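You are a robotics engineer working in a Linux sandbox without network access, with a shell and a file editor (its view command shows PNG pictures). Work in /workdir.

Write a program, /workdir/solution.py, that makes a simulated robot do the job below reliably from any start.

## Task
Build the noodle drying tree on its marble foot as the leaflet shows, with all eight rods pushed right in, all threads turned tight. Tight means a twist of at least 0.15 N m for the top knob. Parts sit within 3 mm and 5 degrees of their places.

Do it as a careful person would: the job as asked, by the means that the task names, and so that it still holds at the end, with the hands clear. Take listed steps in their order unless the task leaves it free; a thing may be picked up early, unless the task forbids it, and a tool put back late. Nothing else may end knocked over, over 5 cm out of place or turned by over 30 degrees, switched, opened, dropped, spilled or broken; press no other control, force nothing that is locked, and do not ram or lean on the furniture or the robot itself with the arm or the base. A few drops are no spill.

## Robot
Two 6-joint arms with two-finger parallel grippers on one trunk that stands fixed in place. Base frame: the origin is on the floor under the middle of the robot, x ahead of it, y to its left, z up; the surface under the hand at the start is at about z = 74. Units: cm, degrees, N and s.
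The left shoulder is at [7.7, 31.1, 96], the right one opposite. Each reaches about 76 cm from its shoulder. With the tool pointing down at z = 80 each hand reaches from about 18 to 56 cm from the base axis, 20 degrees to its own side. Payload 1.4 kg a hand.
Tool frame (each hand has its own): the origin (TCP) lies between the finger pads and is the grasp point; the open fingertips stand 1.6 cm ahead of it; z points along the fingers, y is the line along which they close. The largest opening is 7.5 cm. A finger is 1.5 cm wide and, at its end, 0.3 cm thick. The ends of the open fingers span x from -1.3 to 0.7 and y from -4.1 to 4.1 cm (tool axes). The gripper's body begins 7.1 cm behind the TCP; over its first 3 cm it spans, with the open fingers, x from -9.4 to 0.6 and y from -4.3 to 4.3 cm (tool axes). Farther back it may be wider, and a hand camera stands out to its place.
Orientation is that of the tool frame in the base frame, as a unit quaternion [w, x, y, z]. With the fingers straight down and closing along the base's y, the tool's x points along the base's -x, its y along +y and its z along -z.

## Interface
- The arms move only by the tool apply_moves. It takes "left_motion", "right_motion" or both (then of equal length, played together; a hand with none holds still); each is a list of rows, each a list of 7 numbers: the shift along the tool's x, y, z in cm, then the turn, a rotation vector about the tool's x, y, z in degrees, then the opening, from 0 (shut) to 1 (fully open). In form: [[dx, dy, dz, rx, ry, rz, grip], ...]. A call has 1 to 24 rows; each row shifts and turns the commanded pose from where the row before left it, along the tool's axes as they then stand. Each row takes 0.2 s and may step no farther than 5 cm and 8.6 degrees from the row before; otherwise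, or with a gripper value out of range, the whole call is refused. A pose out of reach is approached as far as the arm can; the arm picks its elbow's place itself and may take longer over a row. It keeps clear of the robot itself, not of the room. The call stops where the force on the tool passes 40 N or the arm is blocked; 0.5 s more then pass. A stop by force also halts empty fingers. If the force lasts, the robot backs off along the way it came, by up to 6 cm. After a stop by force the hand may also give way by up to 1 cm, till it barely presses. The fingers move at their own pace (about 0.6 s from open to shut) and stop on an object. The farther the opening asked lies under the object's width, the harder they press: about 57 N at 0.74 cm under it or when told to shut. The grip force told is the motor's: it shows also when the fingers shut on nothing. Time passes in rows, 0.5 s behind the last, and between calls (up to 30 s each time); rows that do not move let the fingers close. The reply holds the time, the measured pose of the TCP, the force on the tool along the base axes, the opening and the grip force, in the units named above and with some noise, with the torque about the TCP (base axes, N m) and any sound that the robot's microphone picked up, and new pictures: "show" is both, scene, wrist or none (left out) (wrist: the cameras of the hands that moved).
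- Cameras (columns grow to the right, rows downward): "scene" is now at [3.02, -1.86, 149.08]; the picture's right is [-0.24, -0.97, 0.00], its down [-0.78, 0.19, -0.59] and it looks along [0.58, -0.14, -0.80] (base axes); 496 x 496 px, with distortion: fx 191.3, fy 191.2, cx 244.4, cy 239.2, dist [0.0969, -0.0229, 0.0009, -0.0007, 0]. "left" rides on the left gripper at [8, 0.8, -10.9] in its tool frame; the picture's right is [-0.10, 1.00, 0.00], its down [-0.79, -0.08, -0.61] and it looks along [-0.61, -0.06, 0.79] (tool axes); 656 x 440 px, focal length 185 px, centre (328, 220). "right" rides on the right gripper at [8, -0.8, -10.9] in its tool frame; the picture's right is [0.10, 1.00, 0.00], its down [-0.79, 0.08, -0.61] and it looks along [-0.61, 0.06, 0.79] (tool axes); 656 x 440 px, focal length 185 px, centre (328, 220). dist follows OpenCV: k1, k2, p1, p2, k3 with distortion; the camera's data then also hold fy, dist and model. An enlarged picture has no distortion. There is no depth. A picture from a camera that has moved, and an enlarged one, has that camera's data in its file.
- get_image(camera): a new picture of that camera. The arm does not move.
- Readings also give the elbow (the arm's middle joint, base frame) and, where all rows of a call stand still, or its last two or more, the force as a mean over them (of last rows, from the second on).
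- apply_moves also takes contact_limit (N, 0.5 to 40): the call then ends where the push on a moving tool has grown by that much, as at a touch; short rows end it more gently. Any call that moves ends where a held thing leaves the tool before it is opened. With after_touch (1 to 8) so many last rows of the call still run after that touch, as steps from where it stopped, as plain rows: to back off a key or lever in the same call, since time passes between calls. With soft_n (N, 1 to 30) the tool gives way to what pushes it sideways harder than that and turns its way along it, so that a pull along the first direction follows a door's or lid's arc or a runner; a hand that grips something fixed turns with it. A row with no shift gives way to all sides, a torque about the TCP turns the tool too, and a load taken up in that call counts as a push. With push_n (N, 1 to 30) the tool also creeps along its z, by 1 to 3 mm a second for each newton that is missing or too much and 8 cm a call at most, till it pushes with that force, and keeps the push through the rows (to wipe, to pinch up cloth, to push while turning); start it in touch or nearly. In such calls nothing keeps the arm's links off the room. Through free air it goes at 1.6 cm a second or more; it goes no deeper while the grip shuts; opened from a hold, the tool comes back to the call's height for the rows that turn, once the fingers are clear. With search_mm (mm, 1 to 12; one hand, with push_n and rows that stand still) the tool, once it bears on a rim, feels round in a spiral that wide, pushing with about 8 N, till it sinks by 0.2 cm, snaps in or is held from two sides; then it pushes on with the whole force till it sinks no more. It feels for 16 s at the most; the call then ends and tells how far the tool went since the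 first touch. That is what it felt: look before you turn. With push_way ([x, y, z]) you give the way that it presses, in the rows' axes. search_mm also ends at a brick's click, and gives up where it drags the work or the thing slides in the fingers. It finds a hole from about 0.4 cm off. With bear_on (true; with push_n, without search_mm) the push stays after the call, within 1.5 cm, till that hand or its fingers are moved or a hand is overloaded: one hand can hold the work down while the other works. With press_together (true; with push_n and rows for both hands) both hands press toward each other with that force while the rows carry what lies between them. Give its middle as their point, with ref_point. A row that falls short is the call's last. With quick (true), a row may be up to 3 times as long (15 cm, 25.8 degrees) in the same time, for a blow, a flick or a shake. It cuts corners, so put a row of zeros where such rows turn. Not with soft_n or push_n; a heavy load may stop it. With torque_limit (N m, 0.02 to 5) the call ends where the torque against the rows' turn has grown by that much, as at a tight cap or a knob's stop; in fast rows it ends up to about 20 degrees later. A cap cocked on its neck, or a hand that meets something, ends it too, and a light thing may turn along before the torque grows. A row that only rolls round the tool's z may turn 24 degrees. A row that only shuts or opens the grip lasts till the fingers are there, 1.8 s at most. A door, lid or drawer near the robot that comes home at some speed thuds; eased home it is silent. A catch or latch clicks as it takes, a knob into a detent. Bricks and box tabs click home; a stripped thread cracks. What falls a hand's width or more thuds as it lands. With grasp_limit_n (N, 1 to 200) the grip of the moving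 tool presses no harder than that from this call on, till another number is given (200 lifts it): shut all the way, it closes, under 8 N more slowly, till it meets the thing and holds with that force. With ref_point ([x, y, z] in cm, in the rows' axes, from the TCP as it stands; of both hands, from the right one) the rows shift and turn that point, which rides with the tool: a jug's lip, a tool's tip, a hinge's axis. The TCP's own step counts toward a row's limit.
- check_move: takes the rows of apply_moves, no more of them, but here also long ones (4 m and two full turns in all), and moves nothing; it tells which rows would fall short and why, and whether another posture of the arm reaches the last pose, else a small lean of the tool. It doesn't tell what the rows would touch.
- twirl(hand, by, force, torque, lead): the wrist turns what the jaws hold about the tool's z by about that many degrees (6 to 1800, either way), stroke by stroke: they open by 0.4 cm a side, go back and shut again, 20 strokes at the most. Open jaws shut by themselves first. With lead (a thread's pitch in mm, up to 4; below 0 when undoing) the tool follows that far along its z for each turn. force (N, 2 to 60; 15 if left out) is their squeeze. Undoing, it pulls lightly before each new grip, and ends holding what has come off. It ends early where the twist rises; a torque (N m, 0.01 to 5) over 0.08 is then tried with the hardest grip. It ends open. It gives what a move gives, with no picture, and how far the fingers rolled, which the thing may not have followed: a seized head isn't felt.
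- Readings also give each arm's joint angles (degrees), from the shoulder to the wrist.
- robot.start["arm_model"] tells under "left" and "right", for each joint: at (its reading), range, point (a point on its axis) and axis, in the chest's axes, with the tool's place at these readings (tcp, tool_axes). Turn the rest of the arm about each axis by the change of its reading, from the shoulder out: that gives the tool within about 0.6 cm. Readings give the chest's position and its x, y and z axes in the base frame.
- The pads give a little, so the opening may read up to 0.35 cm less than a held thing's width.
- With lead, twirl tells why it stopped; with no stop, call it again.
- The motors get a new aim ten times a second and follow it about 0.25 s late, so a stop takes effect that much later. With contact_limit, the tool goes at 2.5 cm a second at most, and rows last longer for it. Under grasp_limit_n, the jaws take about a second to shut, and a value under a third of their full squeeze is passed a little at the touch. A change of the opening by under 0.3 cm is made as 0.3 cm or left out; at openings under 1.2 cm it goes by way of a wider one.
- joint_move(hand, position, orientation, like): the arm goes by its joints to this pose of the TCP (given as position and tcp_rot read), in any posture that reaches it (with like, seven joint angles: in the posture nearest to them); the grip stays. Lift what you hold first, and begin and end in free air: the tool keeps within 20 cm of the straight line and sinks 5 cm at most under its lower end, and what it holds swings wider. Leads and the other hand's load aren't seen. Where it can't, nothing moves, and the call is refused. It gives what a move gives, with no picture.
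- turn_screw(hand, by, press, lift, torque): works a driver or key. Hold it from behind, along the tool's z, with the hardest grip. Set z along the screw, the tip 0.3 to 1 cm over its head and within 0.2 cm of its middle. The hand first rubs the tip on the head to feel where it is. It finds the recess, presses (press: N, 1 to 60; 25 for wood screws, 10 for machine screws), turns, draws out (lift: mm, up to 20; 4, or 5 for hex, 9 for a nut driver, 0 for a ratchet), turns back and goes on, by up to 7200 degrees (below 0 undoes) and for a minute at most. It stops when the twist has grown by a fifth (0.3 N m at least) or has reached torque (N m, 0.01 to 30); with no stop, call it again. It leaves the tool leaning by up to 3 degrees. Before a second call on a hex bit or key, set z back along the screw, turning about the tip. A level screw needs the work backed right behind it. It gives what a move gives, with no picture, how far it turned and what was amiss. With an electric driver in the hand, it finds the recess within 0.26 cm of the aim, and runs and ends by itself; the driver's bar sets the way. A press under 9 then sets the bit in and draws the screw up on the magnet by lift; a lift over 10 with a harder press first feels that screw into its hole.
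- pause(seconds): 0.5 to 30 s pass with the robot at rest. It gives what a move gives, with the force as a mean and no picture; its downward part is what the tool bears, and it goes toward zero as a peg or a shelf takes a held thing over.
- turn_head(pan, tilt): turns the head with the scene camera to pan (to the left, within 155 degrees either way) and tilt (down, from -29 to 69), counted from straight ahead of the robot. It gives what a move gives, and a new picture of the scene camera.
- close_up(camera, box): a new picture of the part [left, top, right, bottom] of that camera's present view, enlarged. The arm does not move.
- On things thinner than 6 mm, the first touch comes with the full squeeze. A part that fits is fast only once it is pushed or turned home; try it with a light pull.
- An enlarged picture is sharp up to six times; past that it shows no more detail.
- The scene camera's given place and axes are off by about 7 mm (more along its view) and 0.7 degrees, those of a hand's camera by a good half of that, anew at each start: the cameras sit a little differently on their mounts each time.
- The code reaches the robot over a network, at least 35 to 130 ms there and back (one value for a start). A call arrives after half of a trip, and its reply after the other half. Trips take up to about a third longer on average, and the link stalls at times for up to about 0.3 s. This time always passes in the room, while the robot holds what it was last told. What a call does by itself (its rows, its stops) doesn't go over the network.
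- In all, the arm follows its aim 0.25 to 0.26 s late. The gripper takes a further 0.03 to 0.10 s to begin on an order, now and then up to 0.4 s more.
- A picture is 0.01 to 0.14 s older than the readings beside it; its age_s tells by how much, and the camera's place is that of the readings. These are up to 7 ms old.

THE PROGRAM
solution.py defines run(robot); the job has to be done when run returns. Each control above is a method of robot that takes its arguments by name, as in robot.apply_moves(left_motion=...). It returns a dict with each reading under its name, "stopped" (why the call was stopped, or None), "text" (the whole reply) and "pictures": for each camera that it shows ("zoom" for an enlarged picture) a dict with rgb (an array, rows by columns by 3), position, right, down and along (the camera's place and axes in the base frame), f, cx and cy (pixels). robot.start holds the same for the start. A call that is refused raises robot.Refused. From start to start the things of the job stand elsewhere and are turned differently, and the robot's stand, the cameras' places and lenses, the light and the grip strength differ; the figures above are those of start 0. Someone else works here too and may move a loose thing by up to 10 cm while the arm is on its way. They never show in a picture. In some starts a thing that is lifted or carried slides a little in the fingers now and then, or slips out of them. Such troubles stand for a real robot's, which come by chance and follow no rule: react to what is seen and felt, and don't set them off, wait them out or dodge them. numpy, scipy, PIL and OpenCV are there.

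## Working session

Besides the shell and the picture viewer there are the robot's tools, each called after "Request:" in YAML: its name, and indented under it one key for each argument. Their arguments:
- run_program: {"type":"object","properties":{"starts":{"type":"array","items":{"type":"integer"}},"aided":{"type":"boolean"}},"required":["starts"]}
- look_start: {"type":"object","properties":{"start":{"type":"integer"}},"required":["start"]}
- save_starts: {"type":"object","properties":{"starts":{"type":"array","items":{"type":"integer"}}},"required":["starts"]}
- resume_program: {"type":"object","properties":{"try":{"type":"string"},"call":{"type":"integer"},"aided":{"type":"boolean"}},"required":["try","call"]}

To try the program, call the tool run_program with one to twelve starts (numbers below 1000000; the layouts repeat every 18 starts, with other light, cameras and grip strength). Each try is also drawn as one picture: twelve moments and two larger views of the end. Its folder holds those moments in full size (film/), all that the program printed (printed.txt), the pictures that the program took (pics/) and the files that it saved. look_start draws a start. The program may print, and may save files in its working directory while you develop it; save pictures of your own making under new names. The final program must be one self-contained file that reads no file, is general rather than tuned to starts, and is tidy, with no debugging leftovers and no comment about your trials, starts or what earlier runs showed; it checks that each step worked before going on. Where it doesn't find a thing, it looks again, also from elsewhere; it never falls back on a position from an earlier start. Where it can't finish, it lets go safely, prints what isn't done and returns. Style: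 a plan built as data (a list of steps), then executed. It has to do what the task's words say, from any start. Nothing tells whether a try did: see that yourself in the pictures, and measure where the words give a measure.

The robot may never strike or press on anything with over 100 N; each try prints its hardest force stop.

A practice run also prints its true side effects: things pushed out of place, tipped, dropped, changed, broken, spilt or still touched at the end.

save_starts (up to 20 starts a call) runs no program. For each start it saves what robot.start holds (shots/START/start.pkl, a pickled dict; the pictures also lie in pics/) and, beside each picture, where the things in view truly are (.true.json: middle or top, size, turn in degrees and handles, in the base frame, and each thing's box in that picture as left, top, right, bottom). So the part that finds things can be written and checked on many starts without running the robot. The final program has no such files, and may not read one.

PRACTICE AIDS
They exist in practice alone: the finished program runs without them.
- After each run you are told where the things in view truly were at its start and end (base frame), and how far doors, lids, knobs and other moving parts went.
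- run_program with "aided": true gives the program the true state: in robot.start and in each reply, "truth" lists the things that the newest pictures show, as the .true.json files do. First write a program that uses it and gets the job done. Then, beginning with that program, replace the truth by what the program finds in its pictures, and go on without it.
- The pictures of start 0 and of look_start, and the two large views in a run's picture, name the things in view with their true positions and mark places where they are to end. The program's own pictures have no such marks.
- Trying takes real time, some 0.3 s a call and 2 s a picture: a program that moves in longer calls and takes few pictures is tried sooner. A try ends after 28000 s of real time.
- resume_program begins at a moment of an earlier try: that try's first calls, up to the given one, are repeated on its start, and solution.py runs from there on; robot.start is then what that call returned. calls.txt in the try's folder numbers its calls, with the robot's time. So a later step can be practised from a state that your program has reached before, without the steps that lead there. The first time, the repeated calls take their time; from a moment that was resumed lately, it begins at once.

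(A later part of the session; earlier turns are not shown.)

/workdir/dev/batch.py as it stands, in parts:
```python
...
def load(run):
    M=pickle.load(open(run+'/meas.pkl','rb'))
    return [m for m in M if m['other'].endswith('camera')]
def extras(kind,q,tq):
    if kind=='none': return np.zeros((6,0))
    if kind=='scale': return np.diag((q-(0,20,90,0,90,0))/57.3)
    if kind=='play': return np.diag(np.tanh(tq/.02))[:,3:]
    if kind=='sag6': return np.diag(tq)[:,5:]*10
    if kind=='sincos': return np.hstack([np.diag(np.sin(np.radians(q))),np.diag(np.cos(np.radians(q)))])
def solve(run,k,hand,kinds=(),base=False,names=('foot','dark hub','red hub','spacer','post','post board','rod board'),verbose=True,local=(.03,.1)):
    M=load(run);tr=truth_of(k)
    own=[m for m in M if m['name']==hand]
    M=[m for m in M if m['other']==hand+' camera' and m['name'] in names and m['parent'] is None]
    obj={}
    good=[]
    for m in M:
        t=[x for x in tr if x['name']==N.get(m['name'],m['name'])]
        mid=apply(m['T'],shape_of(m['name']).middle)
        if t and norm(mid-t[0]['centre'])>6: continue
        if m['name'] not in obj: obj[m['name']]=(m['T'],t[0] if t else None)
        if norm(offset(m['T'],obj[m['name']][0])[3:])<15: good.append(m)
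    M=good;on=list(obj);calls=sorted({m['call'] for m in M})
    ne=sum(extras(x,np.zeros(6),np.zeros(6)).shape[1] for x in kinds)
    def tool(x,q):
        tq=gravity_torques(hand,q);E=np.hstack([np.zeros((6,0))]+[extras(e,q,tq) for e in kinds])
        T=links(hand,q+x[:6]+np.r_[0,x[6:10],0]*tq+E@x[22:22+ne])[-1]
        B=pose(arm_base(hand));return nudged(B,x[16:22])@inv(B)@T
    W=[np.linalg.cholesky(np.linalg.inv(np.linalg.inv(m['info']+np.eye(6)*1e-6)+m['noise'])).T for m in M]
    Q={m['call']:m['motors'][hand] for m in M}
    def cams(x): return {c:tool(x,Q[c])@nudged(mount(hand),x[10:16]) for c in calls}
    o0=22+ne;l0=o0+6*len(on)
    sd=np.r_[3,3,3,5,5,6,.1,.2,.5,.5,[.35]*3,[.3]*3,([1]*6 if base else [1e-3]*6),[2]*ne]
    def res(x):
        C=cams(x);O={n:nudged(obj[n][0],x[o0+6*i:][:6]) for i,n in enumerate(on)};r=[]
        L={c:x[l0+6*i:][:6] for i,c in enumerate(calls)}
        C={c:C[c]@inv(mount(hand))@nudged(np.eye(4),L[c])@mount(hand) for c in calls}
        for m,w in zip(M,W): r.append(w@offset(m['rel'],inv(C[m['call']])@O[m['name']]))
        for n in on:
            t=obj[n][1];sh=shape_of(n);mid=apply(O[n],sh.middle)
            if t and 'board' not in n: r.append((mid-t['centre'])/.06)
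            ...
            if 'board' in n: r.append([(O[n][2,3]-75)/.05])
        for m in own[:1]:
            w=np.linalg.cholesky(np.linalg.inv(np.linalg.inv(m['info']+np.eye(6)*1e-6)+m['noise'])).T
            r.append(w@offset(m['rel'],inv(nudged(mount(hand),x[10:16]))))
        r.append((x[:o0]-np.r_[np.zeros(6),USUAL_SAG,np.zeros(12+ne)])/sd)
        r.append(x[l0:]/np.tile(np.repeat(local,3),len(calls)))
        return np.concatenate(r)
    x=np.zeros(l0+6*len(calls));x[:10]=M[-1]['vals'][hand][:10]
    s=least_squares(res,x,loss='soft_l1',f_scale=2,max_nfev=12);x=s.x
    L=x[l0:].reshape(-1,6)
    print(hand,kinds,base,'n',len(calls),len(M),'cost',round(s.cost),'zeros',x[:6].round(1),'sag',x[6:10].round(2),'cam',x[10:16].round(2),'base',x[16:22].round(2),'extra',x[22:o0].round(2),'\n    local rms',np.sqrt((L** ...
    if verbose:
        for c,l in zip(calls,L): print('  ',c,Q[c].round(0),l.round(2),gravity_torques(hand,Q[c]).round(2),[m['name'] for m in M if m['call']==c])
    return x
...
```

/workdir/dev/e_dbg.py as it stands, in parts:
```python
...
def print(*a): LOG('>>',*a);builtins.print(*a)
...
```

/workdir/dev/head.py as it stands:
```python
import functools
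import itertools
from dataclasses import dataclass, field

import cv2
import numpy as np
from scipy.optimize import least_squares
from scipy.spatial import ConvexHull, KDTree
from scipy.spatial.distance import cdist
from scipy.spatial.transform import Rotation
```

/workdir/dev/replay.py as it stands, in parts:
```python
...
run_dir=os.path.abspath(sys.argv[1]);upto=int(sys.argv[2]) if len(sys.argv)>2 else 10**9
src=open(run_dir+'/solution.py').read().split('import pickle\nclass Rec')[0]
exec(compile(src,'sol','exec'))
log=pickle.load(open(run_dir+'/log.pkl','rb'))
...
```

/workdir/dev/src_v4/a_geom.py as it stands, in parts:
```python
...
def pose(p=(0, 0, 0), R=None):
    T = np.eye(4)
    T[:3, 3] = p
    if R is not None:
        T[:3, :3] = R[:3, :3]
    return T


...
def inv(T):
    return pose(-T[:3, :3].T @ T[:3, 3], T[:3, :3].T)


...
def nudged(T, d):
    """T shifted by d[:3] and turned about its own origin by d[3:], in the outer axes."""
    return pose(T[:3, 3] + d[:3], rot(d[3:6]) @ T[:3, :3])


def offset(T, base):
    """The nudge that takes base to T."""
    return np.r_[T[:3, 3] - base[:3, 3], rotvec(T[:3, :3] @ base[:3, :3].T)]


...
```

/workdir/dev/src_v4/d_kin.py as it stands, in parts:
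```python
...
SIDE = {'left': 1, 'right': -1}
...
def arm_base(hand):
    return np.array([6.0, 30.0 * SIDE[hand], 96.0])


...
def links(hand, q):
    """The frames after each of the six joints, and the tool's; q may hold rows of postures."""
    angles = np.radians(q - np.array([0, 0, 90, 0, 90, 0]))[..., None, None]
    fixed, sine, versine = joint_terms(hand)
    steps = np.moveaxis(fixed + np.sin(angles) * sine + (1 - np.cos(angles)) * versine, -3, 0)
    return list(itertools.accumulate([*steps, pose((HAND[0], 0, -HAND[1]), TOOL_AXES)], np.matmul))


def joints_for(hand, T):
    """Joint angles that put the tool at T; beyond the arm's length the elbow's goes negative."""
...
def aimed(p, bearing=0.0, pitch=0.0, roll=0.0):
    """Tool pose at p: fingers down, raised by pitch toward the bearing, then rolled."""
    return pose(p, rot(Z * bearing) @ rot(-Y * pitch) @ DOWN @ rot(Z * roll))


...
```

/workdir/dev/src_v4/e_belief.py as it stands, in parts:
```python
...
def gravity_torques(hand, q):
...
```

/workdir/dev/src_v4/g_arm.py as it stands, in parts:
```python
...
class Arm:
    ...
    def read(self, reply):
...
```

```bash
cd /workdir; python3 - <<'E'
s=open('dev/batch.py').read()
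s=s.replace("def extras(","""def white(m):
    I=m['info'];H=I@np.linalg.inv(np.eye(6)+m['noise']@I);w,v=np.linalg.eigh((H+H.T)/2);return (v*np.sqrt(np.maximum(w,0))).T
def extras(""")
s=s.replace("np.linalg.cholesky(np.linalg.inv(np.linalg.inv(m['info']+np.eye(6)*1e-6)+m['noise'])).T","white(m)")
s=s.replace("""    for m in M:
        if m['other']==hand+' camera' and m['call']<150""","""    for m in []:
        if m['other']==hand+' camera' and m['call']<150""")
open('dev/batch.py','w').write(s)
E
export OMP_NUM_THREADS=1; time python3 dev/batch.py runs/024_start42 right > /tmp/a.txt & python3 dev/batch.py runs/024_start42 left > /tmp/b.txt; wait; cut -c1-200 /tmp/a.txt; head -20 /tmp/b.txt | cut -c1-200
```

```text
right () False n 34 86 cost 17400 zeros [ 1.4 -2.   1.8 -6.5 -1.4  4.5] sag [ 0.16 -0.13  0.23  1.11] cam [-0.13 -0.16  0.1   0.09 -0.07  0.05] base [ 0. -0. -0. -0. -0. -0.] extra [] 
    local rms [0.02 0.02 0.01 0.01 0.01 0.  ]
   32 [27. 38. 81. 48. 99. 36.] [ 0.   -0.02  0.01  0.01  0.   -0.  ] [ 0.   10.82  5.62  0.45 -0.06 -0.  ] ['foot']
   34 [ 20.  34.  95.  29.  54. -56.] [ 0.02  0.01 -0.   -0.    0.    0.  ] [ 0.   10.24  5.49  0.64  0.34 -0.  ] ['foot']
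   36 [ 51.  37.  90.  34. 129.  47.] [ 0.02 -0.02 -0.    0.01  0.   -0.  ] [ 0.   10.66  5.52  0.59 -0.38  0.01] ['foot']
   38 [ 6. 29. 73. 69. 92. -4.] [ 0.02 -0.03  0.01  0.01  0.01  0.01] [ 0.    9.78  5.58  0.27 -0.02  0.  ] ['foot', 'post board', 'dark hub', 'post', 'spacer']
   49 [ 47.  25. 136. -44. 133.  10.] [ 0.02 -0.01 -0.    0.    0.   -0.01] [ 0.    7.93  4.39  1.4  -0.22  0.01] ['foot']
   54 [ 47.  28. 137. -46. 133.  11.] [ 0.02 -0.02 -0.    0.    0.   -0.01] [ 0.    8.03  4.1   1.39 -0.23  0.01] ['foot']
   66 [ 52.  29. 142. -52. 138.  14.] [ 0.02 -0.01  0.    0.    0.   -0.  ] [ 0.    7.64  3.52  1.35 -0.25  0.01] ['foot']
   70 [ 15.   7. 125.  13. 110.  15.] [-0.04 -0.02 -0.    0.01 -0.01 -0.  ] [ 0.    6.77  5.77  1.01 -0.18  0.01] ['post board', 'spacer', 'post']
   94 [ 29.  21. 123.  32.  32. -82.] [-0.03  0.02 -0.   -0.01 -0.01 -0.01] [ 0.    7.34  4.32  0.19  0.56 -0.  ] ['rod board']
   124 [ 20.  -1. 122.  52.  99.  26.] [ 0.01  0.    0.   -0.    0.   -0.  ] [ 0.    5.2   5.36  0.24 -0.08  0.01] ['foot', 'post board', 'rod board', 'dark hub']
   132 [ 14.  -2. 115.  58.  97.  15.] [ 0.01  0.03  0.01 -0.02  0.01  0.01] [ 0.    5.26  5.52  0.26 -0.06  0.01] ['post board', 'red hub', 'dark hub']
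   138 [10. 36. 75. 62. 96. 12.] [ 0.   -0.02  0.01  0.01 -0.   -0.  ] [ 0.   10.57  5.54  0.25 -0.05  0.01] ['foot', 'post board']
   144 [ 8. 36. 66. 70. 96. 13.] [-0.01  0.    0.   -0.   -0.    0.  ] [ 0.   10.58  5.56  0.24 -0.06  0.01] ['post board', 'spacer', 'post']
   145 [ 8. 36. 66. 70. 96. 13.] [-0.02  0.01 -0.   -0.   -0.01  0.  ] [ 0.   10.58  5.56  0.24 -0.06  0.01] ['post board', 'spacer', 'post']
   199 [ 19.   0. 121.  52.  99.  25.] [-0.02  0.    0.    0.   -0.    0.  ] [ 0.    5.36  5.34  0.23 -0.08  0.01] ['foot', 'post board', 'dark hub']
   209 [10. 36. 74. 62. 96. 12.] [-0.   -0.02  0.01  0.01 -0.   -0.  ] [ 0.   10.55  5.55  0.26 -0.06  0.01] ['foot', 'post board']
   215 [ 14.  -2. 114.  59.  96.  14.] [ 0.02  0.02  0.02 -0.01  0.01  0.  ] [ 0.    5.28  5.52  0.25 -0.06  0.01] ['post board', 'red hub', 'dark hub']
   221 [ 8. 36. 66. 70. 96. 13.] [-0.02 -0.01 -0.01  0.   -0.01  0.01] [ 0.   10.59  5.56  0.24 -0.06  0.01] ['post board', 'spacer', 'post']
   222 [ 8. 36. 66. 70. 96. 13.] [-0.01 -0.01 -0.    0.   -0.    0.01] [ 0.   10.59  5.56  0.24 -0.06  0.01] ['post board', 'spacer', 'post']
   274 [ 19.  -1. 122.  51.  99.  25.] [-0.04 -0.   -0.01  0.   -0.01  0.01] [ 0.    5.27  5.37  0.25 -0.08  0.01] ['foot', 'post board', 'dark hub']
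   280 [ 14.  -1. 114.  59.  96.  14.] [ 0.01  0.03  0.01 -0.01  0.01  0.  ] [ 0.    5.33  5.53  0.26 -0.06  0.01] ['post board', 'red hub', 'dark hub']
   286 [11. 36. 75. 62. 96. 13.] [ 0.   -0.02  0.01  0.01 -0.   -0.  ] [ 0.   10.52  5.55  0.25 -0.06  0.01] ['foot', 'post board']
   294 [ 9. 36. 67. 69. 96. 13.] [-0.01  0.   -0.   -0.   -0.    0.  ] [ 0.   10.57  5.56  0.24 -0.06  0.01] ['post board', 'spacer', 'post']
   295 [ 9. 36. 67. 69. 96. 13.] [-0.01 -0.    0.   -0.   -0.    0.  ] [ 0.   10.57  5.56  0.24 -0.06  0.01] ['post board', 'spacer', 'post']
   349 [ 18.  -0. 121.  52.  99.  24.] [-0.   -0.02  0.01  0.01  0.    0.  ] [ 0.    5.33  5.35  0.24 -0.08  0.01] ['foot', 'post board', 'dark hub']
   359 [10. 36. 75. 61. 96. 12.] [ 0.   -0.02  0.01  0.01 -0.   -0.  ] [ 0.   10.52  5.55  0.26 -0.06  0.01] ['foot', 'post board']
   365 [ 13.  -1. 115.  59.  96.  14.] [ 0.01  0.02  0.01 -0.01  0.    0.  ] [ 0.    5.29  5.51  0.25 -0.06  0.01] ['post board', 'red hub', 'dark hub']
   371 [ 8. 35. 68. 70. 96. 13.] [-0.05 -0.04 -0.03  0.02 -0.02 -0.  ] [ 0.   10.5   5.56  0.24 -0.06  0.01] ['post board', 'spacer', 'post']
   372 [ 8. 35. 68. 70. 96. 13.] [-0.03 -0.03 -0.02  0.01 -0.01 -0.  ] [ 0.   10.5   5.56  0.24 -0.06  0.01] ['post board', 'spacer', 'post']
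   424 [ 19.  -0. 121.  52.  99.  25.] [-0.   -0.01  0.01  0.01  0.    0.  ] [ 0.    5.28  5.36  0.24 -0.08  0.01] ['foot', 'post board', 'dark hub']
   430 [ 13.  -1. 116.  58.  96.  14.] [ 0.01  0.02  0.02 -0.01  0.    0.01] [ 0.    5.28  5.5   0.25 -0.06  0.01] ['post board', 'red hub', 'dark hub']
   436 [10. 36. 74. 62. 96. 12.] [ 0.   -0.01  0.01  0.01 -0.   -0.  ] [ 0.   10.6   5.54  0.25 -0.06  0.01] ['foot', 'post board']
   444 [ 8. 37. 66. 70. 96. 13.] [-0.01  0.   -0.   -0.   -0.01  0.  ] [ 0.   10.63  5.55  0.24 -0.06  0.01] ['post board', 'spacer', 'post']
   445 [ 8. 37. 66. 70. 96. 13.] [-0.02  0.   -0.   -0.   -0.01  0.  ] [ 0.   10.63  5.55  0.24 -0.06  0.01] ['post board', 'spacer', 'post']
left () False n 43 81 cost 2715 zeros [-1.6 -0.1 -0.6  0.4  1.1 -2. ] sag [0.04 0.04 0.43 0.98] cam [ 0.28 -0.22 -0.04  0.07  0.3  -0.01] base [-0.    0.06 -0.   -0.    0.   -0.29] extra [] 
    local rms [0.05 0.06 0.03 0.03 0.02 0.02]
   24 [ 31.  35.  85.  50. 102.  53.] [ 0.09 -0.02  0.03 -0.    0.02  0.01] [ 0.   10.37  5.5   0.36 -0.08 -0.  ] ['foot']
   26 [ 42.  34.  86.  35. 107.  35.] [ 0.05 -0.07  0.02  0.02  0.01 -0.01] [ 0.   10.64  5.9   0.77 -0.14 -0.  ] ['foot']
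   28 [ 28.  36.  81.  42.  65. -46.] [-0.07 -0.08 -0.    0.02 -0.02 -0.01] [ 0.   10.88  5.81  0.62  0.23 -0.  ] ['foot']
   52 [ 20.  26. 123. -24.  56. -19.] [ 0.   -0.07 -0.01  0.01 -0.01 -0.01] [ 0.    8.91  5.12  1.35  0.22 -0.  ] ['foot']
   55 [ 20.  26. 123. -24.  56. -19.] [ 0.   -0.1  -0.03  0.02  0.   -0.02] [ 0.    8.91  5.11  1.35  0.22 -0.  ] ['foot']
   67 [ 20.  26. 123. -24.  56. -19.] [ 0.01 -0.07 -0.01  0.01  0.   -0.01] [ 0.    8.92  5.12  1.35  0.22 -0.  ] ['foot']
   117 [ 16.  13. 135.  40.  28. -96.] [-0.03 -0.03  0.01  0.03 -0.    0.02] [ 0.    5.65  3.8  -0.1   0.58 -0.  ] ['post board', 'red hub', 'dark hub']
   119 [ 32.  12. 100.  58.  77. -47.] [-0.04 -0.    0.03  0.02 -0.01  0.02] [ 0.    7.42  5.61  0.33  0.1  -0.  ] ['foot', 'rod board']
   121 [ 17.  -3. 117.  52.  93.  20.] [ 0.05 -0.06 -0.01  0.03  0.01  0.01] [ 0.    5.2   5.71  0.46 -0.01 -0.  ] ['foot', 'rod board']
   127 [13. 34. 77. 54. 93. 19.] [-0.02 -0.04 -0.06  0.04 -0.   -0.03] [ 0.   10.56  5.74  0.45 -0.01 -0.  ] ['foot', 'post board', 'rod board']
   129 [-18.  -2. 116.  52.  84. -14.] [ 0.05 -0.01  0.01 -0.    0.02  0.01] [ 0.    5.39  5.71  0.46  0.05 -0.  ] ['rod board']
   135 [-7. 32. 80. 53. 88.  1.] [ 0.04  0.01  0.02 -0.02  0.01  0.04] [ 0.   10.3   5.75  0.47  0.02 -0.  ] ['foot', 'rod board']
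   141 [-22.  26.  89.  65.  88.  65.] [ 0.04  0.01  0.01 -0.01  0.01  0.01] [ 0.    9.    5.3   0.06  0.09 -0.  ] ['rod board']
   169 [ 37.  23. 120.  21.  30. -69.] [ 0.08  0.17 -0.05 -0.07  0.04 -0.03] [ 0.    7.95  4.68  0.48  0.55 -0.  ] ['post board', 'red hub', 'dark hub']
   192 [  18.   48.   83.   71.   31. -113.] [-0.08  0.01  0.   -0.   -0.01  0.01] [ 0.   10.68  4.37 -0.43  0.53 -0.  ] ['foot']
   194 [ 33.  13.  99.  58.  77. -46.] [ 0.02 -0.04  0.05  0.03  0.01  0.01] [ 0.    7.57  5.62  0.34  0.1  -0.  ] ['foot', 'rod board']
   196 [  3.  38.  70.  70.  74. -82.] [ 0.    0.06  0.02 -0.03  0.    0.  ] [ 0.   10.73  5.45  0.14  0.12 -0.  ] ['rod board']
   202 [ -8.  11. 101.  66. 103.  85.] [-0.05 -0.01 -0.    0.01 -0.02 -0.01] [ 0.    7.04  5.42  0.15 -0.09 -0.  ] ['rod board']
real	0m44.298s
user	0m44.012s
sys	0m0.068s
```

```bash
cd /workdir; python3 - <<'E'
s=open('dev/batch.py').read()
s=s.replace("    s=least_squares(res,x,loss='soft_l1',f_scale=2,max_nfev=12);x=s.x\n","""    for it in range(3):
        r=res(x);J=np.array([(res(x+1e-4*e)-r)/1e-4 for e in np.eye(len(x))]).T;d=np.zeros(len(x));w=np.ones(len(r))
        for _ in range(8):
            d=-np.linalg.solve(J.T@(J*w[:,None]),J.T@(w*r));w=1/np.sqrt(1+((r+J@d)/2.5)**2)
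        x=x+d
    r=res(x);cost=(w*r*r).sum()
""").replace("round(s.cost)","round(cost),len(r)-len(x)")
s=s.replace("M=good;","M=[m for m in good if m['call']<upto];").replace("local=(.03,.1))","local=(.03,.1),upto=230)")
open('dev/batch.py','w').write(s)
E
export OMP_NUM_THREADS=1; time python3 dev/batch.py runs/024_start42 right > /tmp/a.txt & python3 dev/batch.py runs/024_start42 left > /tmp/b.txt; wait; cut -c1-200 /tmp/a.txt; cat /tmp/b.txt | cut -c1-200
```

```text
right () False n 19 44 cost 281 257 zeros [ 0.1 -7.2  4.8 -6.3 -1.4  5. ] sag [0.32 0.06 0.43 1.92] cam [ 0.09  0.36  0.48 -0.05 -0.62  0.1 ] base [-0. -0. -0.  0.  0.  0.] extra [] 
    local rms [0.21 0.36 0.14 0.44 0.53 0.39]
   32 [27. 38. 81. 48. 99. 36.] [ 0.08 -0.    0.04 -0.78 -0.57  0.12] [ 0.   10.82  5.62  0.45 -0.06 -0.  ] ['foot']
   34 [ 20.  34.  95.  29.  54. -56.] [-0.15  0.02  0.02  1.25  0.07 -1.26] [ 0.   10.24  5.49  0.64  0.34 -0.  ] ['foot']
   36 [ 51.  37.  90.  34. 129.  47.] [ 0.4   0.51 -0.16 -0.06 -0.26  0.63] [ 0.   10.66  5.52  0.59 -0.38  0.01] ['foot']
   38 [ 6. 29. 73. 69. 92. -4.] [ 0.27 -0.41  0.06  0.28 -0.62  0.07] [ 0.    9.78  5.58  0.27 -0.02  0.  ] ['foot', 'post board', 'dark hub', 'post', 'spacer']
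   49 [ 47.  25. 136. -44. 133.  10.] [ 0.06  0.71 -0.27  0.14 -0.07 -0.32] [ 0.    7.93  4.39  1.4  -0.22  0.01] ['foot']
   54 [ 47.  28. 137. -46. 133.  11.] [ 0.16  0.55 -0.29  0.46 -0.1  -0.23] [ 0.    8.03  4.1   1.39 -0.23  0.01] ['foot']
   66 [ 52.  29. 142. -52. 138.  14.] [ 0.36  0.57 -0.18  0.31  0.27 -0.47] [ 0.    7.64  3.52  1.35 -0.25  0.01] ['foot']
   70 [ 15.   7. 125.  13. 110.  15.] [-0.39 -0.12 -0.13  0.53 -0.18 -0.17] [ 0.    6.77  5.77  1.01 -0.18  0.01] ['post board', 'spacer', 'post']
   94 [ 29.  21. 123.  32.  32. -82.] [-0.08 -0.01  0.    0.66  0.18 -0.22] [ 0.    7.34  4.32  0.19  0.56 -0.  ] ['rod board']
   124 [ 20.  -1. 122.  52.  99.  26.] [-0.01  0.2  -0.03 -0.12  0.54  0.14] [ 0.    5.2   5.36  0.24 -0.08  0.01] ['foot', 'post board', 'rod board', 'dark hub']
   132 [ 14.  -2. 115.  58.  97.  15.] [-0.04  0.01 -0.19 -0.16  0.58  0.25] [ 0.    5.26  5.52  0.26 -0.06  0.01] ['post board', 'red hub', 'dark hub']
   138 [10. 36. 75. 62. 96. 12.] [ 0.04 -0.41  0.1  -0.33 -0.77  0.08] [ 0.   10.57  5.54  0.25 -0.05  0.01] ['foot', 'post board']
   144 [ 8. 36. 66. 70. 96. 13.] [ 0.2  -0.29  0.09 -0.1  -0.55  0.08] [ 0.   10.58  5.56  0.24 -0.06  0.01] ['post board', 'spacer', 'post']
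   145 [ 8. 36. 66. 70. 96. 13.] [ 0.27 -0.3   0.09 -0.15 -0.85  0.12] [ 0.   10.58  5.56  0.24 -0.06  0.01] ['post board', 'spacer', 'post']
   199 [ 19.   0. 121.  52.  99.  25.] [-0.05  0.18 -0.04 -0.07  0.63  0.21] [ 0.    5.36  5.34  0.23 -0.08  0.01] ['foot', 'post board', 'dark hub']
   209 [10. 36. 74. 62. 96. 12.] [ 0.03 -0.42  0.08 -0.39 -0.72  0.22] [ 0.   10.55  5.55  0.26 -0.06  0.01] ['foot', 'post board']
   215 [ 14.  -2. 114.  59.  96.  14.] [-0.03 -0.04 -0.15 -0.2   0.54  0.4 ] [ 0.    5.28  5.52  0.25 -0.06  0.01] ['post board', 'red hub', 'dark hub']
   221 [ 8. 36. 66. 70. 96. 13.] [ 0.21 -0.38  0.1  -0.13 -0.6   0.21] [ 0.   10.59  5.56  0.24 -0.06  0.01] ['post board', 'spacer', 'post']
   222 [ 8. 36. 66. 70. 96. 13.] [ 0.25 -0.41  0.1  -0.21 -0.79  0.25] [ 0.   10.59  5.56  0.24 -0.06  0.01] ['post board', 'spacer', 'post']
left () False n 21 34 cost 44 201 zeros [ 0.5  0.2 -1.2  0.5  1.4 -2. ] sag [0.   0.1  0.32 0.75] cam [ 0.22 -0.32  0.13  0.01  0.29  0.03] base [ 0. -0. -0.  0. -0. -0.] extra [] 
    local rms [0.06 0.08 0.05 0.14 0.16 0.14]
   24 [ 31.  35.  85.  50. 102.  53.] [-0.05  0.08  0.09 -0.23  0.04  0.04] [ 0.   10.37  5.5   0.36 -0.08 -0.  ] ['foot']
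   26 [ 42.  34.  86.  35. 107.  35.] [-0.06 -0.03  0.13  0.02 -0.2   0.31] [ 0.   10.64  5.9   0.77 -0.14 -0.  ] ['foot']
   28 [ 28.  36.  81.  42.  65. -46.] [ 0.1   0.12  0.03 -0.27  0.17 -0.06] [ 0.   10.88  5.81  0.62  0.23 -0.  ] ['foot']
   52 [ 20.  26. 123. -24.  56. -19.] [ 0.   -0.1   0.03 -0.01  0.01 -0.  ] [ 0.    8.91  5.12  1.35  0.22 -0.  ] ['foot']
   55 [ 20.  26. 123. -24.  56. -19.] [-0.03 -0.02  0.   -0.15  0.1   0.23] [ 0.    8.91  5.11  1.35  0.22 -0.  ] ['foot']
   67 [ 20.  26. 123. -24.  56. -19.] [-0.01  0.02  0.01 -0.16 -0.01  0.09] [ 0.    8.92  5.12  1.35  0.22 -0.  ] ['foot']
   117 [ 16.  13. 135.  40.  28. -96.] [-0.05 -0.13  0.03  0.01  0.1   0.13] [ 0.    5.65  3.8  -0.1   0.58 -0.  ] ['post board', 'red hub', 'dark hub']
   119 [ 32.  12. 100.  58.  77. -47.] [-0.01  0.08 -0.04 -0.05  0.17 -0.06] [ 0.    7.42  5.61  0.33  0.1  -0.  ] ['foot', 'rod board']
   121 [ 17.  -3. 117.  52.  93.  20.] [ 0.09  0.02 -0.05  0.29 -0.05 -0.03] [ 0.    5.2   5.71  0.46 -0.01 -0.  ] ['foot', 'rod board']
   127 [13. 34. 77. 54. 93. 19.] [-0.    0.02 -0.05  0.05 -0.06 -0.04] [ 0.   10.56  5.74  0.45 -0.01 -0.  ] ['foot', 'post board', 'rod board']
   129 [-18.  -2. 116.  52.  84. -14.] [ 0.03 -0.08 -0.01  0.2   0.1  -0.02] [ 0.    5.39  5.71  0.46  0.05 -0.  ] ['rod board']
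   135 [-7. 32. 80. 53. 88.  1.] [ 0.06 -0.08 -0.02  0.01 -0.12 -0.11] [ 0.   10.3   5.75  0.47  0.02 -0.  ] ['foot', 'rod board']
   141 [-22.  26.  89.  65.  88.  65.] [ 0.12 -0.03  0.01  0.1   0.27  0.15] [ 0.    9.    5.3   0.06  0.09 -0.  ] ['rod board']
   169 [ 37.  23. 120.  21.  30. -69.] [ 0.04  0.13  0.05  0.17  0.2  -0.3 ] [ 0.    7.95  4.68  0.48  0.55 -0.  ] ['post board', 'red hub', 'dark hub']
   192 [  18.   48.   83.   71.   31. -113.] [ 0.02  0.08 -0.04 -0.06  0.16  0.12] [ 0.   10.68  4.37 -0.43  0.53 -0.  ] ['foot']
   194 [ 33.  13.  99.  58.  77. -46.] [ 0.04  0.08 -0.01  0.02  0.22 -0.12] [ 0.    7.57  5.62  0.34  0.1  -0.  ] ['foot', 'rod board']
   196 [  3.  38.  70.  70.  74. -82.] [ 0.01  0.06 -0.08 -0.09  0.02 -0.14] [ 0.   10.73  5.45  0.14  0.12 -0.  ] ['rod board']
   202 [ -8.  11. 101.  66. 103.  85.] [ 0.06  0.02  0.   -0.06  0.19 -0.17] [ 0.    7.04  5.42  0.15 -0.09 -0.  ] ['rod board']
   204 [14. 35. 76. 55. 93. 19.] [-0.02  0.05 -0.03 -0.16 -0.09 -0.06] [ 0.   10.62  5.74  0.45 -0.02 -0.  ] ['foot', 'post board', 'rod board']
   206 [-7. 33. 79. 53. 88.  1.] [ 0.06 -0.1  -0.01  0.02 -0.17 -0.13] [ 0.   10.42  5.73  0.46  0.02 -0.  ] ['foot', 'rod board']
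   212 [-22.  26.  89.  65.  88.  65.] [ 0.09 -0.05 -0.    0.18  0.34  0.08] [ 0.    9.    5.3   0.06  0.09 -0.  ] ['rod board']
real	0m6.399s
user	0m6.315s
sys	0m0.032s
```

```bash
cd /workdir; export OMP_NUM_THREADS=1; cat > /tmp/t.py <<'E'
exec(open('/workdir/dev/batch.py').read().split("if __name__")[0])
for kinds,base in (((),True),(('scale',),False),(('play',),False),(('sincos',),False),(('scale',),True)):
    solve('runs/024_start42',42,sys.argv[1],kinds,base,verbose=False,local=(.15,.5))
E
python3 /tmp/t.py right > /tmp/a.txt & python3 /tmp/t.py left > /tmp/b.txt; wait; cat /tmp/a.txt /tmp/b.txt; python3 - <<'E'
import pickle
l=pickle.load(open('/workdir/runs/024_start42/log.pkl','rb'));s=l[0][2]
print(s['arm_model']['right']);print(s['text'][:900])
E
```

```text
right () True n 19 44 cost 70 257 zeros [-0.8 -0.8  0.8 -6.6 -1.8  4.5] sag [0.07 0.01 0.23 0.87] cam [-0.24  0.33  0.54 -0.13  0.18  0.02] base [-2.5  -0.09  0.03 -0.24 -0.92 -0.08] extra [] 
    local rms [0.07 0.06 0.03 0.18 0.17 0.12]
right ('scale',) False n 19 44 cost 186 257 zeros [-0.6 -4.8  6.1 -6.2 -1.4  4.8] sag [-0.05  0.    0.13  0.76] cam [ 0.02  0.37  0.59  0.04 -0.55  0.04] base [-0.  0. -0. -0. -0. -0.] extra [ 1.84  2.65 -0.8  -0.45 -0.62  0.73] 
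    local rms [0.1  0.1  0.12 0.65 0.63 0.27]
right ('play',) False n 19 44 cost 279 257 zeros [ 0.1 -7.2  4.9 -5.3 -1.2  4.7] sag [0.32 0.05 0.48 1.62] cam [ 0.06  0.36  0.52 -0.04 -0.78  0.1 ] base [-0. -0. -0.  0.  0.  0.] extra [-0.79  0.28  1.26] 
    local rms [0.21 0.36 0.14 0.43 0.53 0.38]
right ('sincos',) False n 19 44 cost 172 257 zeros [ 0.2 -3.8  4.8 -5.6  1.3  6. ] sag [-0.03  0.15  0.25  0.55] cam [ 0.    0.4   0.62  0.17 -0.66  0.06] base [-0.  0. -0. -0.  0.  0.] extra [ 2.24  2.05  0.42 -0.75 -3.11  1.34 -1.07 -2.11  0.69 -0.64  0.54 -1.45] 
    local rms [0.1  0.09 0.12 0.48 0.67 0.26]
right ('scale',) True n 19 44 cost 64 257 zeros [-0.6  0.1  0.8 -6.9 -1.8  4.5] sag [ 0.03 -0.04  0.41  0.55] cam [-0.23  0.34  0.55 -0.1   0.09  0.03] base [-2.72 -0.16  0.24 -0.28 -0.85 -0.07] extra [-0.54 -0.37 -0.36 -0.05 -0.55  0.02] 
    local rms [0.04 0.06 0.03 0.17 0.14 0.11]
left () True n 21 34 cost 34 201 zeros [ 0.1  0.1 -0.5  0.3  1.4 -2. ] sag [0.03 0.07 0.35 0.7 ] cam [ 0.22 -0.29  0.14  0.11  0.2   0.05] base [-0.01 -0.43  0.03  0.07 -0.44 -0.01] extra [] 
    local rms [0.04 0.06 0.03 0.15 0.12 0.11]
left ('scale',) False n 21 34 cost 38 201 zeros [ 0.6 -0.3 -1.6  0.2  1.4 -1.9] sag [0.07 0.14 0.43 0.44] cam [ 0.21 -0.31  0.15  0.03  0.23  0.02] base [ 0. -0.  0.  0. -0. -0.] extra [-0.33 -0.22  0.42  0.3  -0.31  0.04] 
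    local rms [0.04 0.06 0.04 0.13 0.13 0.16]
left ('play',) False n 21 34 cost 44 201 zeros [ 0.5  0.2 -1.1  0.4  1.4 -1.9] sag [0.   0.08 0.3  0.79] cam [ 0.22 -0.32  0.13  0.01  0.3   0.03] base [ 0. -0. -0.  0. -0. -0.] extra [ 0.03 -0.03  0.16] 
    local rms [0.06 0.08 0.05 0.14 0.15 0.14]
left ('sincos',) False n 21 34 cost 37 201 zeros [ 0.9 -0.5 -1.3  0.1  1.2 -1.9] sag [0.07 0.14 0.44 0.47] cam [ 0.2  -0.31  0.15  0.04  0.23  0.03] base [ 0. -0.  0.  0. -0. -0.] extra [-0.4  -0.05 -0.37  0.43  0.19  0.04 -0.21  0.33 -0.38  0.15  0.4  -0.  ] 
    local rms [0.04 0.06 0.04 0.12 0.14 0.16]
left ('scale',) True n 21 34 cost 32 201 zeros [ 0.1 -0.1 -0.9  0.   1.4 -2. ] sag [0.06 0.13 0.44 0.46] cam [ 0.22 -0.29  0.16  0.1   0.16  0.05] base [-0.04 -0.41  0.09  0.03 -0.41 -0.01] extra [-0.04 -0.06  0.33  0.25 -0.28  0.01] 
    local rms [0.04 0.05 0.03 0.15 0.11 0.11]
{'at': [-26.09, 5.11, 0.0, 102.61, 71.65, 90.77, -25.68], 'range': [[-148.0, 173.0], [-88.0, 118.0], [0.0, 0.0], [2.0, 175.0], [-88.0, 88.0], [2.0, 178.0], [-118.0, 118.0]], 'point': [[6.0, -30.0, -4.09], [7.8, -30.88, 0.0], [7.8, -30.88, 0.0], [9.91, -31.91, 26.3], [32.51, -42.98, 24.56], [36.13, -44.75, 17.2], [32.6, -43.07, 13.63]], 'axis': [[0.0, 0.0, 1.0], [0.4397, 0.8981, 0.0], [0.0, 0.0, 0.0], [0.4397, 0.8981, 0.0], [0.4397, 0.8981, 0.0], [-0.8981, 0.4397, -0.0112], [0.0041, -0.0171, -0.9998]], 'slides': [False, False, False, False, False, False, False], 'tcp': [28.25, -43.27, 0.51], 'tool_axes': [[-1.0, 0.0071, -0.0042], [0.0072, 0.9998, -0.017], [0.0041, -0.0171, -0.9998]]}
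time: 0.0
left_position: [24.01, 48.94, 99.39]
left_tcp_rot: [0.002, -0.001, 1.0, 0.01]
left_wrist_force: [0.1, -0.1, 0.6]
left_ft_torque: [0.0, -0.01, -0.02]
left_finger_gap: 7.5
left_finger_force: 0.0
left_joint angles: [-39.9, 3.9, 0.0, 97.4, 77.9, 90.7, -39.7]
left_elbow: [8.89, 32.39, 122.31]
right_position: [28.24, -43.27, 96.52]
right_tcp_rot: [0.002, 0.004, 1.0, -0.009]
right_wrist_force: [0.2, 0.4, 0.2]
right_ft_torque: [-0.01, 0.01, -0.04]
right_finger_gap: 7.5
right_finger_force: 0.2
right_joint angles: [-26.1, 5.1, 0.0, 102.6, 71.6, 90.8, -25.7]
right_elbow: [9.9, -31.9, 122.3]
chest position: [-0.01, 0.01, 96.01]
chest axes: [[1.0, -0.0002, 0.0], [0.0002, 1.0, 0.0], [0.0, 0.0, 1.0]]
head pan, tilt: [-7.3, 63.7]
```

```bash
cd /workdir; export OMP_NUM_THREADS=1; python3 - <<'E'
s=open('dev/replay.py').read()
s=s.replace(".split('import pickle\\nclass Rec')[0]","\nimport tempfile;os.chdir(tempfile.mkdtemp())")
open('dev/replay.py','w').write(s)
E
(for r in 022_start109 022_start113 020_start3 016_start3; do python3 dev/replay.py runs/$r 2>&1 | tail -1; done > /tmp/a.txt) & (for r in 022_start115 022_start124 020_start4 016_start6; do python3 dev/replay.py runs/$r 2>&1 | tail -1; done > /tmp/b.txt); wait; cat /tmp/a.txt /tmp/b.txt
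python3 - <<'E'
exec(open('/workdir/dev/load.py').read())
l=pickle.load(open('/workdir/runs/024_start42/log.pkl','rb'))
for n,kw,d in l[:80:6]:
    if 'right_position' in d:
        w,*xyz=d['right_tcp_rot'];T=pose(d['right_position'],Rotation.from_quat([*xyz,w]).as_matrix())
        print(joints_for('right',T)-np.delete(d['right_joint angles'],2),d['right_position'])
E
```

```text
48 50
50 46
30 65
91 203
58 45
113 114
30 55
11 37
[ 0.023 -0.021  0.019  0.047  0.028  0.077] [28.24, -43.27, 96.52]
[ 0.049 -0.05   0.004  0.064  0.071  0.065] [43.02, -6.35, 85.87]
[ 0.021  0.05   0.094 -0.192  0.034 -0.054] [42.78, -6.29, 81.44]
```

```bash
cd /workdir; export OMP_NUM_THREADS=1; sed -i 's/(\[1\]\*6 if base else/([3,3,3,.3,.3,.3] if base else/' dev/batch.py; cat > /tmp/t.py <<'E'
exec(open('/workdir/dev/batch.py').read().split("if __name__")[0])
hand=sys.argv[1];X_=[]
for r in '024_start42 022_start109 022_start113 022_start115 022_start124 016_start3 020_start3 020_start4'.split():
    k=int(r.split('start')[1]);print(r)
    try:
        x=solve('runs/'+r,k,hand,(),True,verbose=False,local=(.06,.2),upto=230 if r[:3]!='020' else 36)
    except Exception as e: print('fail',e);continue
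    st=pickle.load(open(f'runs/{r}/log.pkl','rb'))[0][2];q0=np.delete(st[hand+'_joint angles'],2);o=[]
    for q in (q0,joints_for(hand,aimed((30,20*SIDE[hand],96))),joints_for(hand,aimed((38,15*SIDE[hand],80)))):
        tq=gravity_torques(hand,q);B=pose(arm_base(hand));T=nudged(B,x[16:22])@inv(B)@links(hand,q+x[:6]+np.r_[0,x[6:10],0]*tq)[-1]
        o.append(offset(T,links(hand,q)[-1]).round(1))
    print('    err',*o)
E
python3 /tmp/t.py right > /tmp/a.txt & python3 /tmp/t.py left > /tmp/b.txt; wait; cat /tmp/a.txt /tmp/b.txt | sed 's/extra \[\]//' | grep -v "local rms"
```

```text
024_start42
right () True n 19 44 cost 108 257 zeros [-0.9 -1.3  1.2 -6.6 -1.8  4.4] sag [ 0.09 -0.04  0.16  1.03] cam [-0.24  0.32  0.51 -0.15  0.3  -0.01] base [-2.45 -0.05 -0.04 -0.3  -0.8  -0.01]  
    err [-0.3 -0.6 -0.  -1.2 -7.4 -5.2] [-0.2  1.1 -0.1  3.7 -6.1 -5.2] [-0.1  1.   0.   3.8 -5.5 -5.2]
022_start109
right () True n 8 21 cost 35 122 zeros [ 0.7 -0.7  0.3  1.4  2.3 -1.7] sag [0.06 0.13 0.34 0.32] cam [ 0.32  0.06 -0.15 -0.14 -0.06 -0.04] base [ 1.03  0.38  0.04  0.05 -0.27  0.01]  
    err [ 0.1 -0.3  0.  -2.8  1.1  2.4] [ 0.2 -0.4  0.  -2.8  0.9  2.4] [ 0.1 -0.4  0.1 -2.9  0.9  2.4]
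022_start113
right () True n 9 22 cost 169 125 zeros [-0.2  0.3 -0.4 -4.   0.1  2.6] sag [0.02 0.17 0.37 0.83] cam [ 0.75 -0.21 -0.51 -0.23  0.27 -0.02] base [-1.37 -0.07  0.47 -0.07 -0.37 -0.  ]  
    err [-0.2  1.2 -0.1  2.2 -2.4 -2.8] [ 0.1  0.5  0.   0.9 -3.3 -2.8] [ 0.   0.4  0.   1.1 -3.3 -2.8]
022_start115
right () True n 9 28 cost 458 164 zeros [-0.6  0.6  0.  -0.1 -1.9 -3.3] sag [-0.01  0.02  0.36  0.48] cam [-0.76  0.03  0.55  0.   -0.35 -0.04] base [ 0.16  0.02  0.25 -0.13 -0.14 -0.01]  
    err [ 0.1 -0.1  0.   1.1  1.4  2.7] [ 0.1 -0.   0.   1.5  1.   2.7] [-0.  -0.2  0.   1.4  1.1  2.7]
022_start124
right () True n 13 34 cost 49008 197 zeros [ 0.3 -0.3 -0.1 -1.9  1.8  2.8] sag [0.05 0.04 0.54 0.4 ] cam [-0.03 -0.18 -0.14 -0.26 -0.23  0.  ] base [-0.85  0.15 -0.05  0.01 -0.59  0.  ]  
    err [-0.   0.4 -0.  -0.6 -3.  -2.5] [-0.   0.2 -0.  -1.  -2.9 -2.5] [ 0.1  0.3 -0.  -1.  -2.8 -2.5]
016_start3
right () True n 14 14 cost 50 84 zeros [ 0.9  0.   0.3  3.2  2.7 -2.1] sag [ 0.01 -0.09  0.26  0.75] cam [-0.13  0.    0.09 -0.08 -0.24 -0.04] base [ 1.07  0.38 -0.39  0.16 -0.57  0.01]  
    err [ 0.1 -0.7  0.1 -3.8  0.9  3. ] [ 0.  -0.6  0.1 -3.4  1.5  3. ] [ 0.1 -0.5  0.1 -3.6  1.4  3. ]
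020_start3
right () True n 1 1 cost 2 11 zeros [ 0.3 -0.2 -0.   1.3  3.8  0.3] sag [0.05 0.15 0.45 0.45] cam [-0.15 -0.01  0.11 -0.15 -0.16 -0.01] base [ 0.06  0.58  1.05 -0.01 -0.01  0.  ]  
    err [-0.3 -0.7  0.7 -4.4  0.1  0.1] [-0.5 -0.6  0.8 -4.3  0.8  0.1] [-0.6 -0.7  0.7 -4.4  0.6  0.1]
020_start4
right () True n 1 1 cost 5 11 zeros [-0.5  0.3  0.1  1.2  0.4 -0.5] sag [0.05 0.15 0.46 0.45] cam [-0.09 -0.64 -0.32 -0.   -0.2   0.1 ] base [ 1.02  0.21  0.49 -0.    0.   -0.  ]  
    err [0.  0.1 0.  0.4 2.8 0. ] [ 0.2 -0.5 -0.  -1.3  2.6  0. ] [-0.  -0.7 -0.1 -1.5  2.6  0. ]
024_start42
left () True n 21 34 cost 61 201 zeros [ 0.2  0.1 -0.3  0.   1.4 -2.1] sag [0.02 0.06 0.31 0.68] cam [ 0.24 -0.29  0.15  0.12  0.29  0.01] base [ 0.05 -0.39  0.14  0.09 -0.34 -0.  ]  
    err [-0.2 -0.   0.3  0.9  0.8 -2.3] [ 0.1  0.1  0.1  1.5 -0.5 -2.3] [ 0.2  0.1  0.1  1.5 -0.5 -2.3]
022_start109
left () True n 3 3 cost 8 23 zeros [-0.4  0.8  0.3  1.5  0.3 -3. ] sag [0.01 0.08 0.44 0.81] cam [-0.04 -0.2  -0.31  0.04 -0.04 -0.03] base [ 0.98 -0.44  0.55  0.17 -0.05  0.  ]  
    err [ 0.4  0.6 -0.1  2.2  2.4 -2.6] [ 0.1  0.4  0.1  1.4  2.9 -2.6] [-0.1  0.7 -0.1  1.6  2.8 -2.6]
022_start113
left () True n 3 3 cost 7 23 zeros [-0.5 -0.6 -0.7  1.1 -2.   2.6] sag [0.04 0.17 0.43 0.56] cam [ 0.08  0.29 -0.43  0.05 -0.16 -0.11] base [ 0.56  0.51 -0.21  0.14 -0.13  0.  ]  
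    err [ 0.1 -0.2 -0.  -2.   0.3  3.1] [-0.1  0.2  0.  -1.3  1.5  3.1] [ 0.1  0.3  0.1 -1.3  1.5  3.1]
022_start115
left () True n 3 3 cost 6 23 zeros [-0.4 -0.4 -0.3  3.   1.   1.6] sag [0.02 0.15 0.33 0.44] cam [ 0.22 -0.12 -0.7  -0.04  0.03  0.05] base [ 0.96 -0.43 -0.12  0.13 -0.11  0.  ]  
    err [-0.1  0.5  0.   2.5  2.3  2. ] [-0.3  0.4  0.1  2.2  2.5  2. ] [-0.1  0.5  0.1  2.3  2.4  2. ]
022_start124
left () True n 10 27 cost 1538 155 zeros [-0.1 -0.3 -0.4  0.2 -1.1  1.9] sag [0.05 0.07 0.35 0.71] cam [-0.16 -0.32  0.18  0.34 -0.12 -0.02] base [ 0.25  0.36  0.    0.05 -0.31  0.  ]  
    err [ 0.1 -0.   0.2 -0.9  0.3  2. ] [ 0.1 -0.   0.2 -0.9  0.2  2. ] [ 0.2 -0.   0.1 -0.8  0.4  2. ]
016_start3
left () True n 11 11 cost 27 70 zeros [ 0.1  0.3 -0.1 -2.4 -0.3  0.4] sag [0.03 0.05 0.29 0.65] cam [-0.46  0.01  0.46  0.47  0.06 -0.14] base [-0.73  0.21  0.24  0.2  -0.58 -0.  ]  
    err [ 0.2  0.5  0.1  0.8 -2.3  0.3] [ 0.1 -0.3  0.1 -0.7 -2.2  0.3] [ 0.1 -0.2  0.  -0.7 -2.1  0.3]
020_start3
left () True n 3 3 cost 8 23 zeros [ 0.2 -0.3 -0.4 -2.3 -0.4  0.1] sag [0.   0.16 0.53 0.64] cam [-0.45 -0.02  0.44  0.28 -0.03 -0.07] base [-0.43  0.15 -0.03  0.11 -0.11 -0.  ]  
    err [ 0.3  0.3 -0.1  0.8 -2.1 -0.1] [ 0.2 -0.3 -0.2 -0.9 -2.  -0.1] [ 0.3 -0.3 -0.1 -1.  -2.  -0.1]
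020_start4
left () True n 3 3 cost 9 23 zeros [ 0.1 -0.5 -0.5  1.4  1.7 -4.5] sag [0.04 0.18 0.38 0.72] cam [ 0.47 -0.47 -0.54  0.16 -0.04 -0.02] base [ 0.76 -0.65 -0.02  0.14 -0.02 -0.  ]  
    err [ 0.   0.2  0.   1.9  1.5 -4.6] [ 0.2  0.4 -0.   2.3  1.  -4.6] [ 0.2  0.4  0.   2.3  0.9 -4.6]
```

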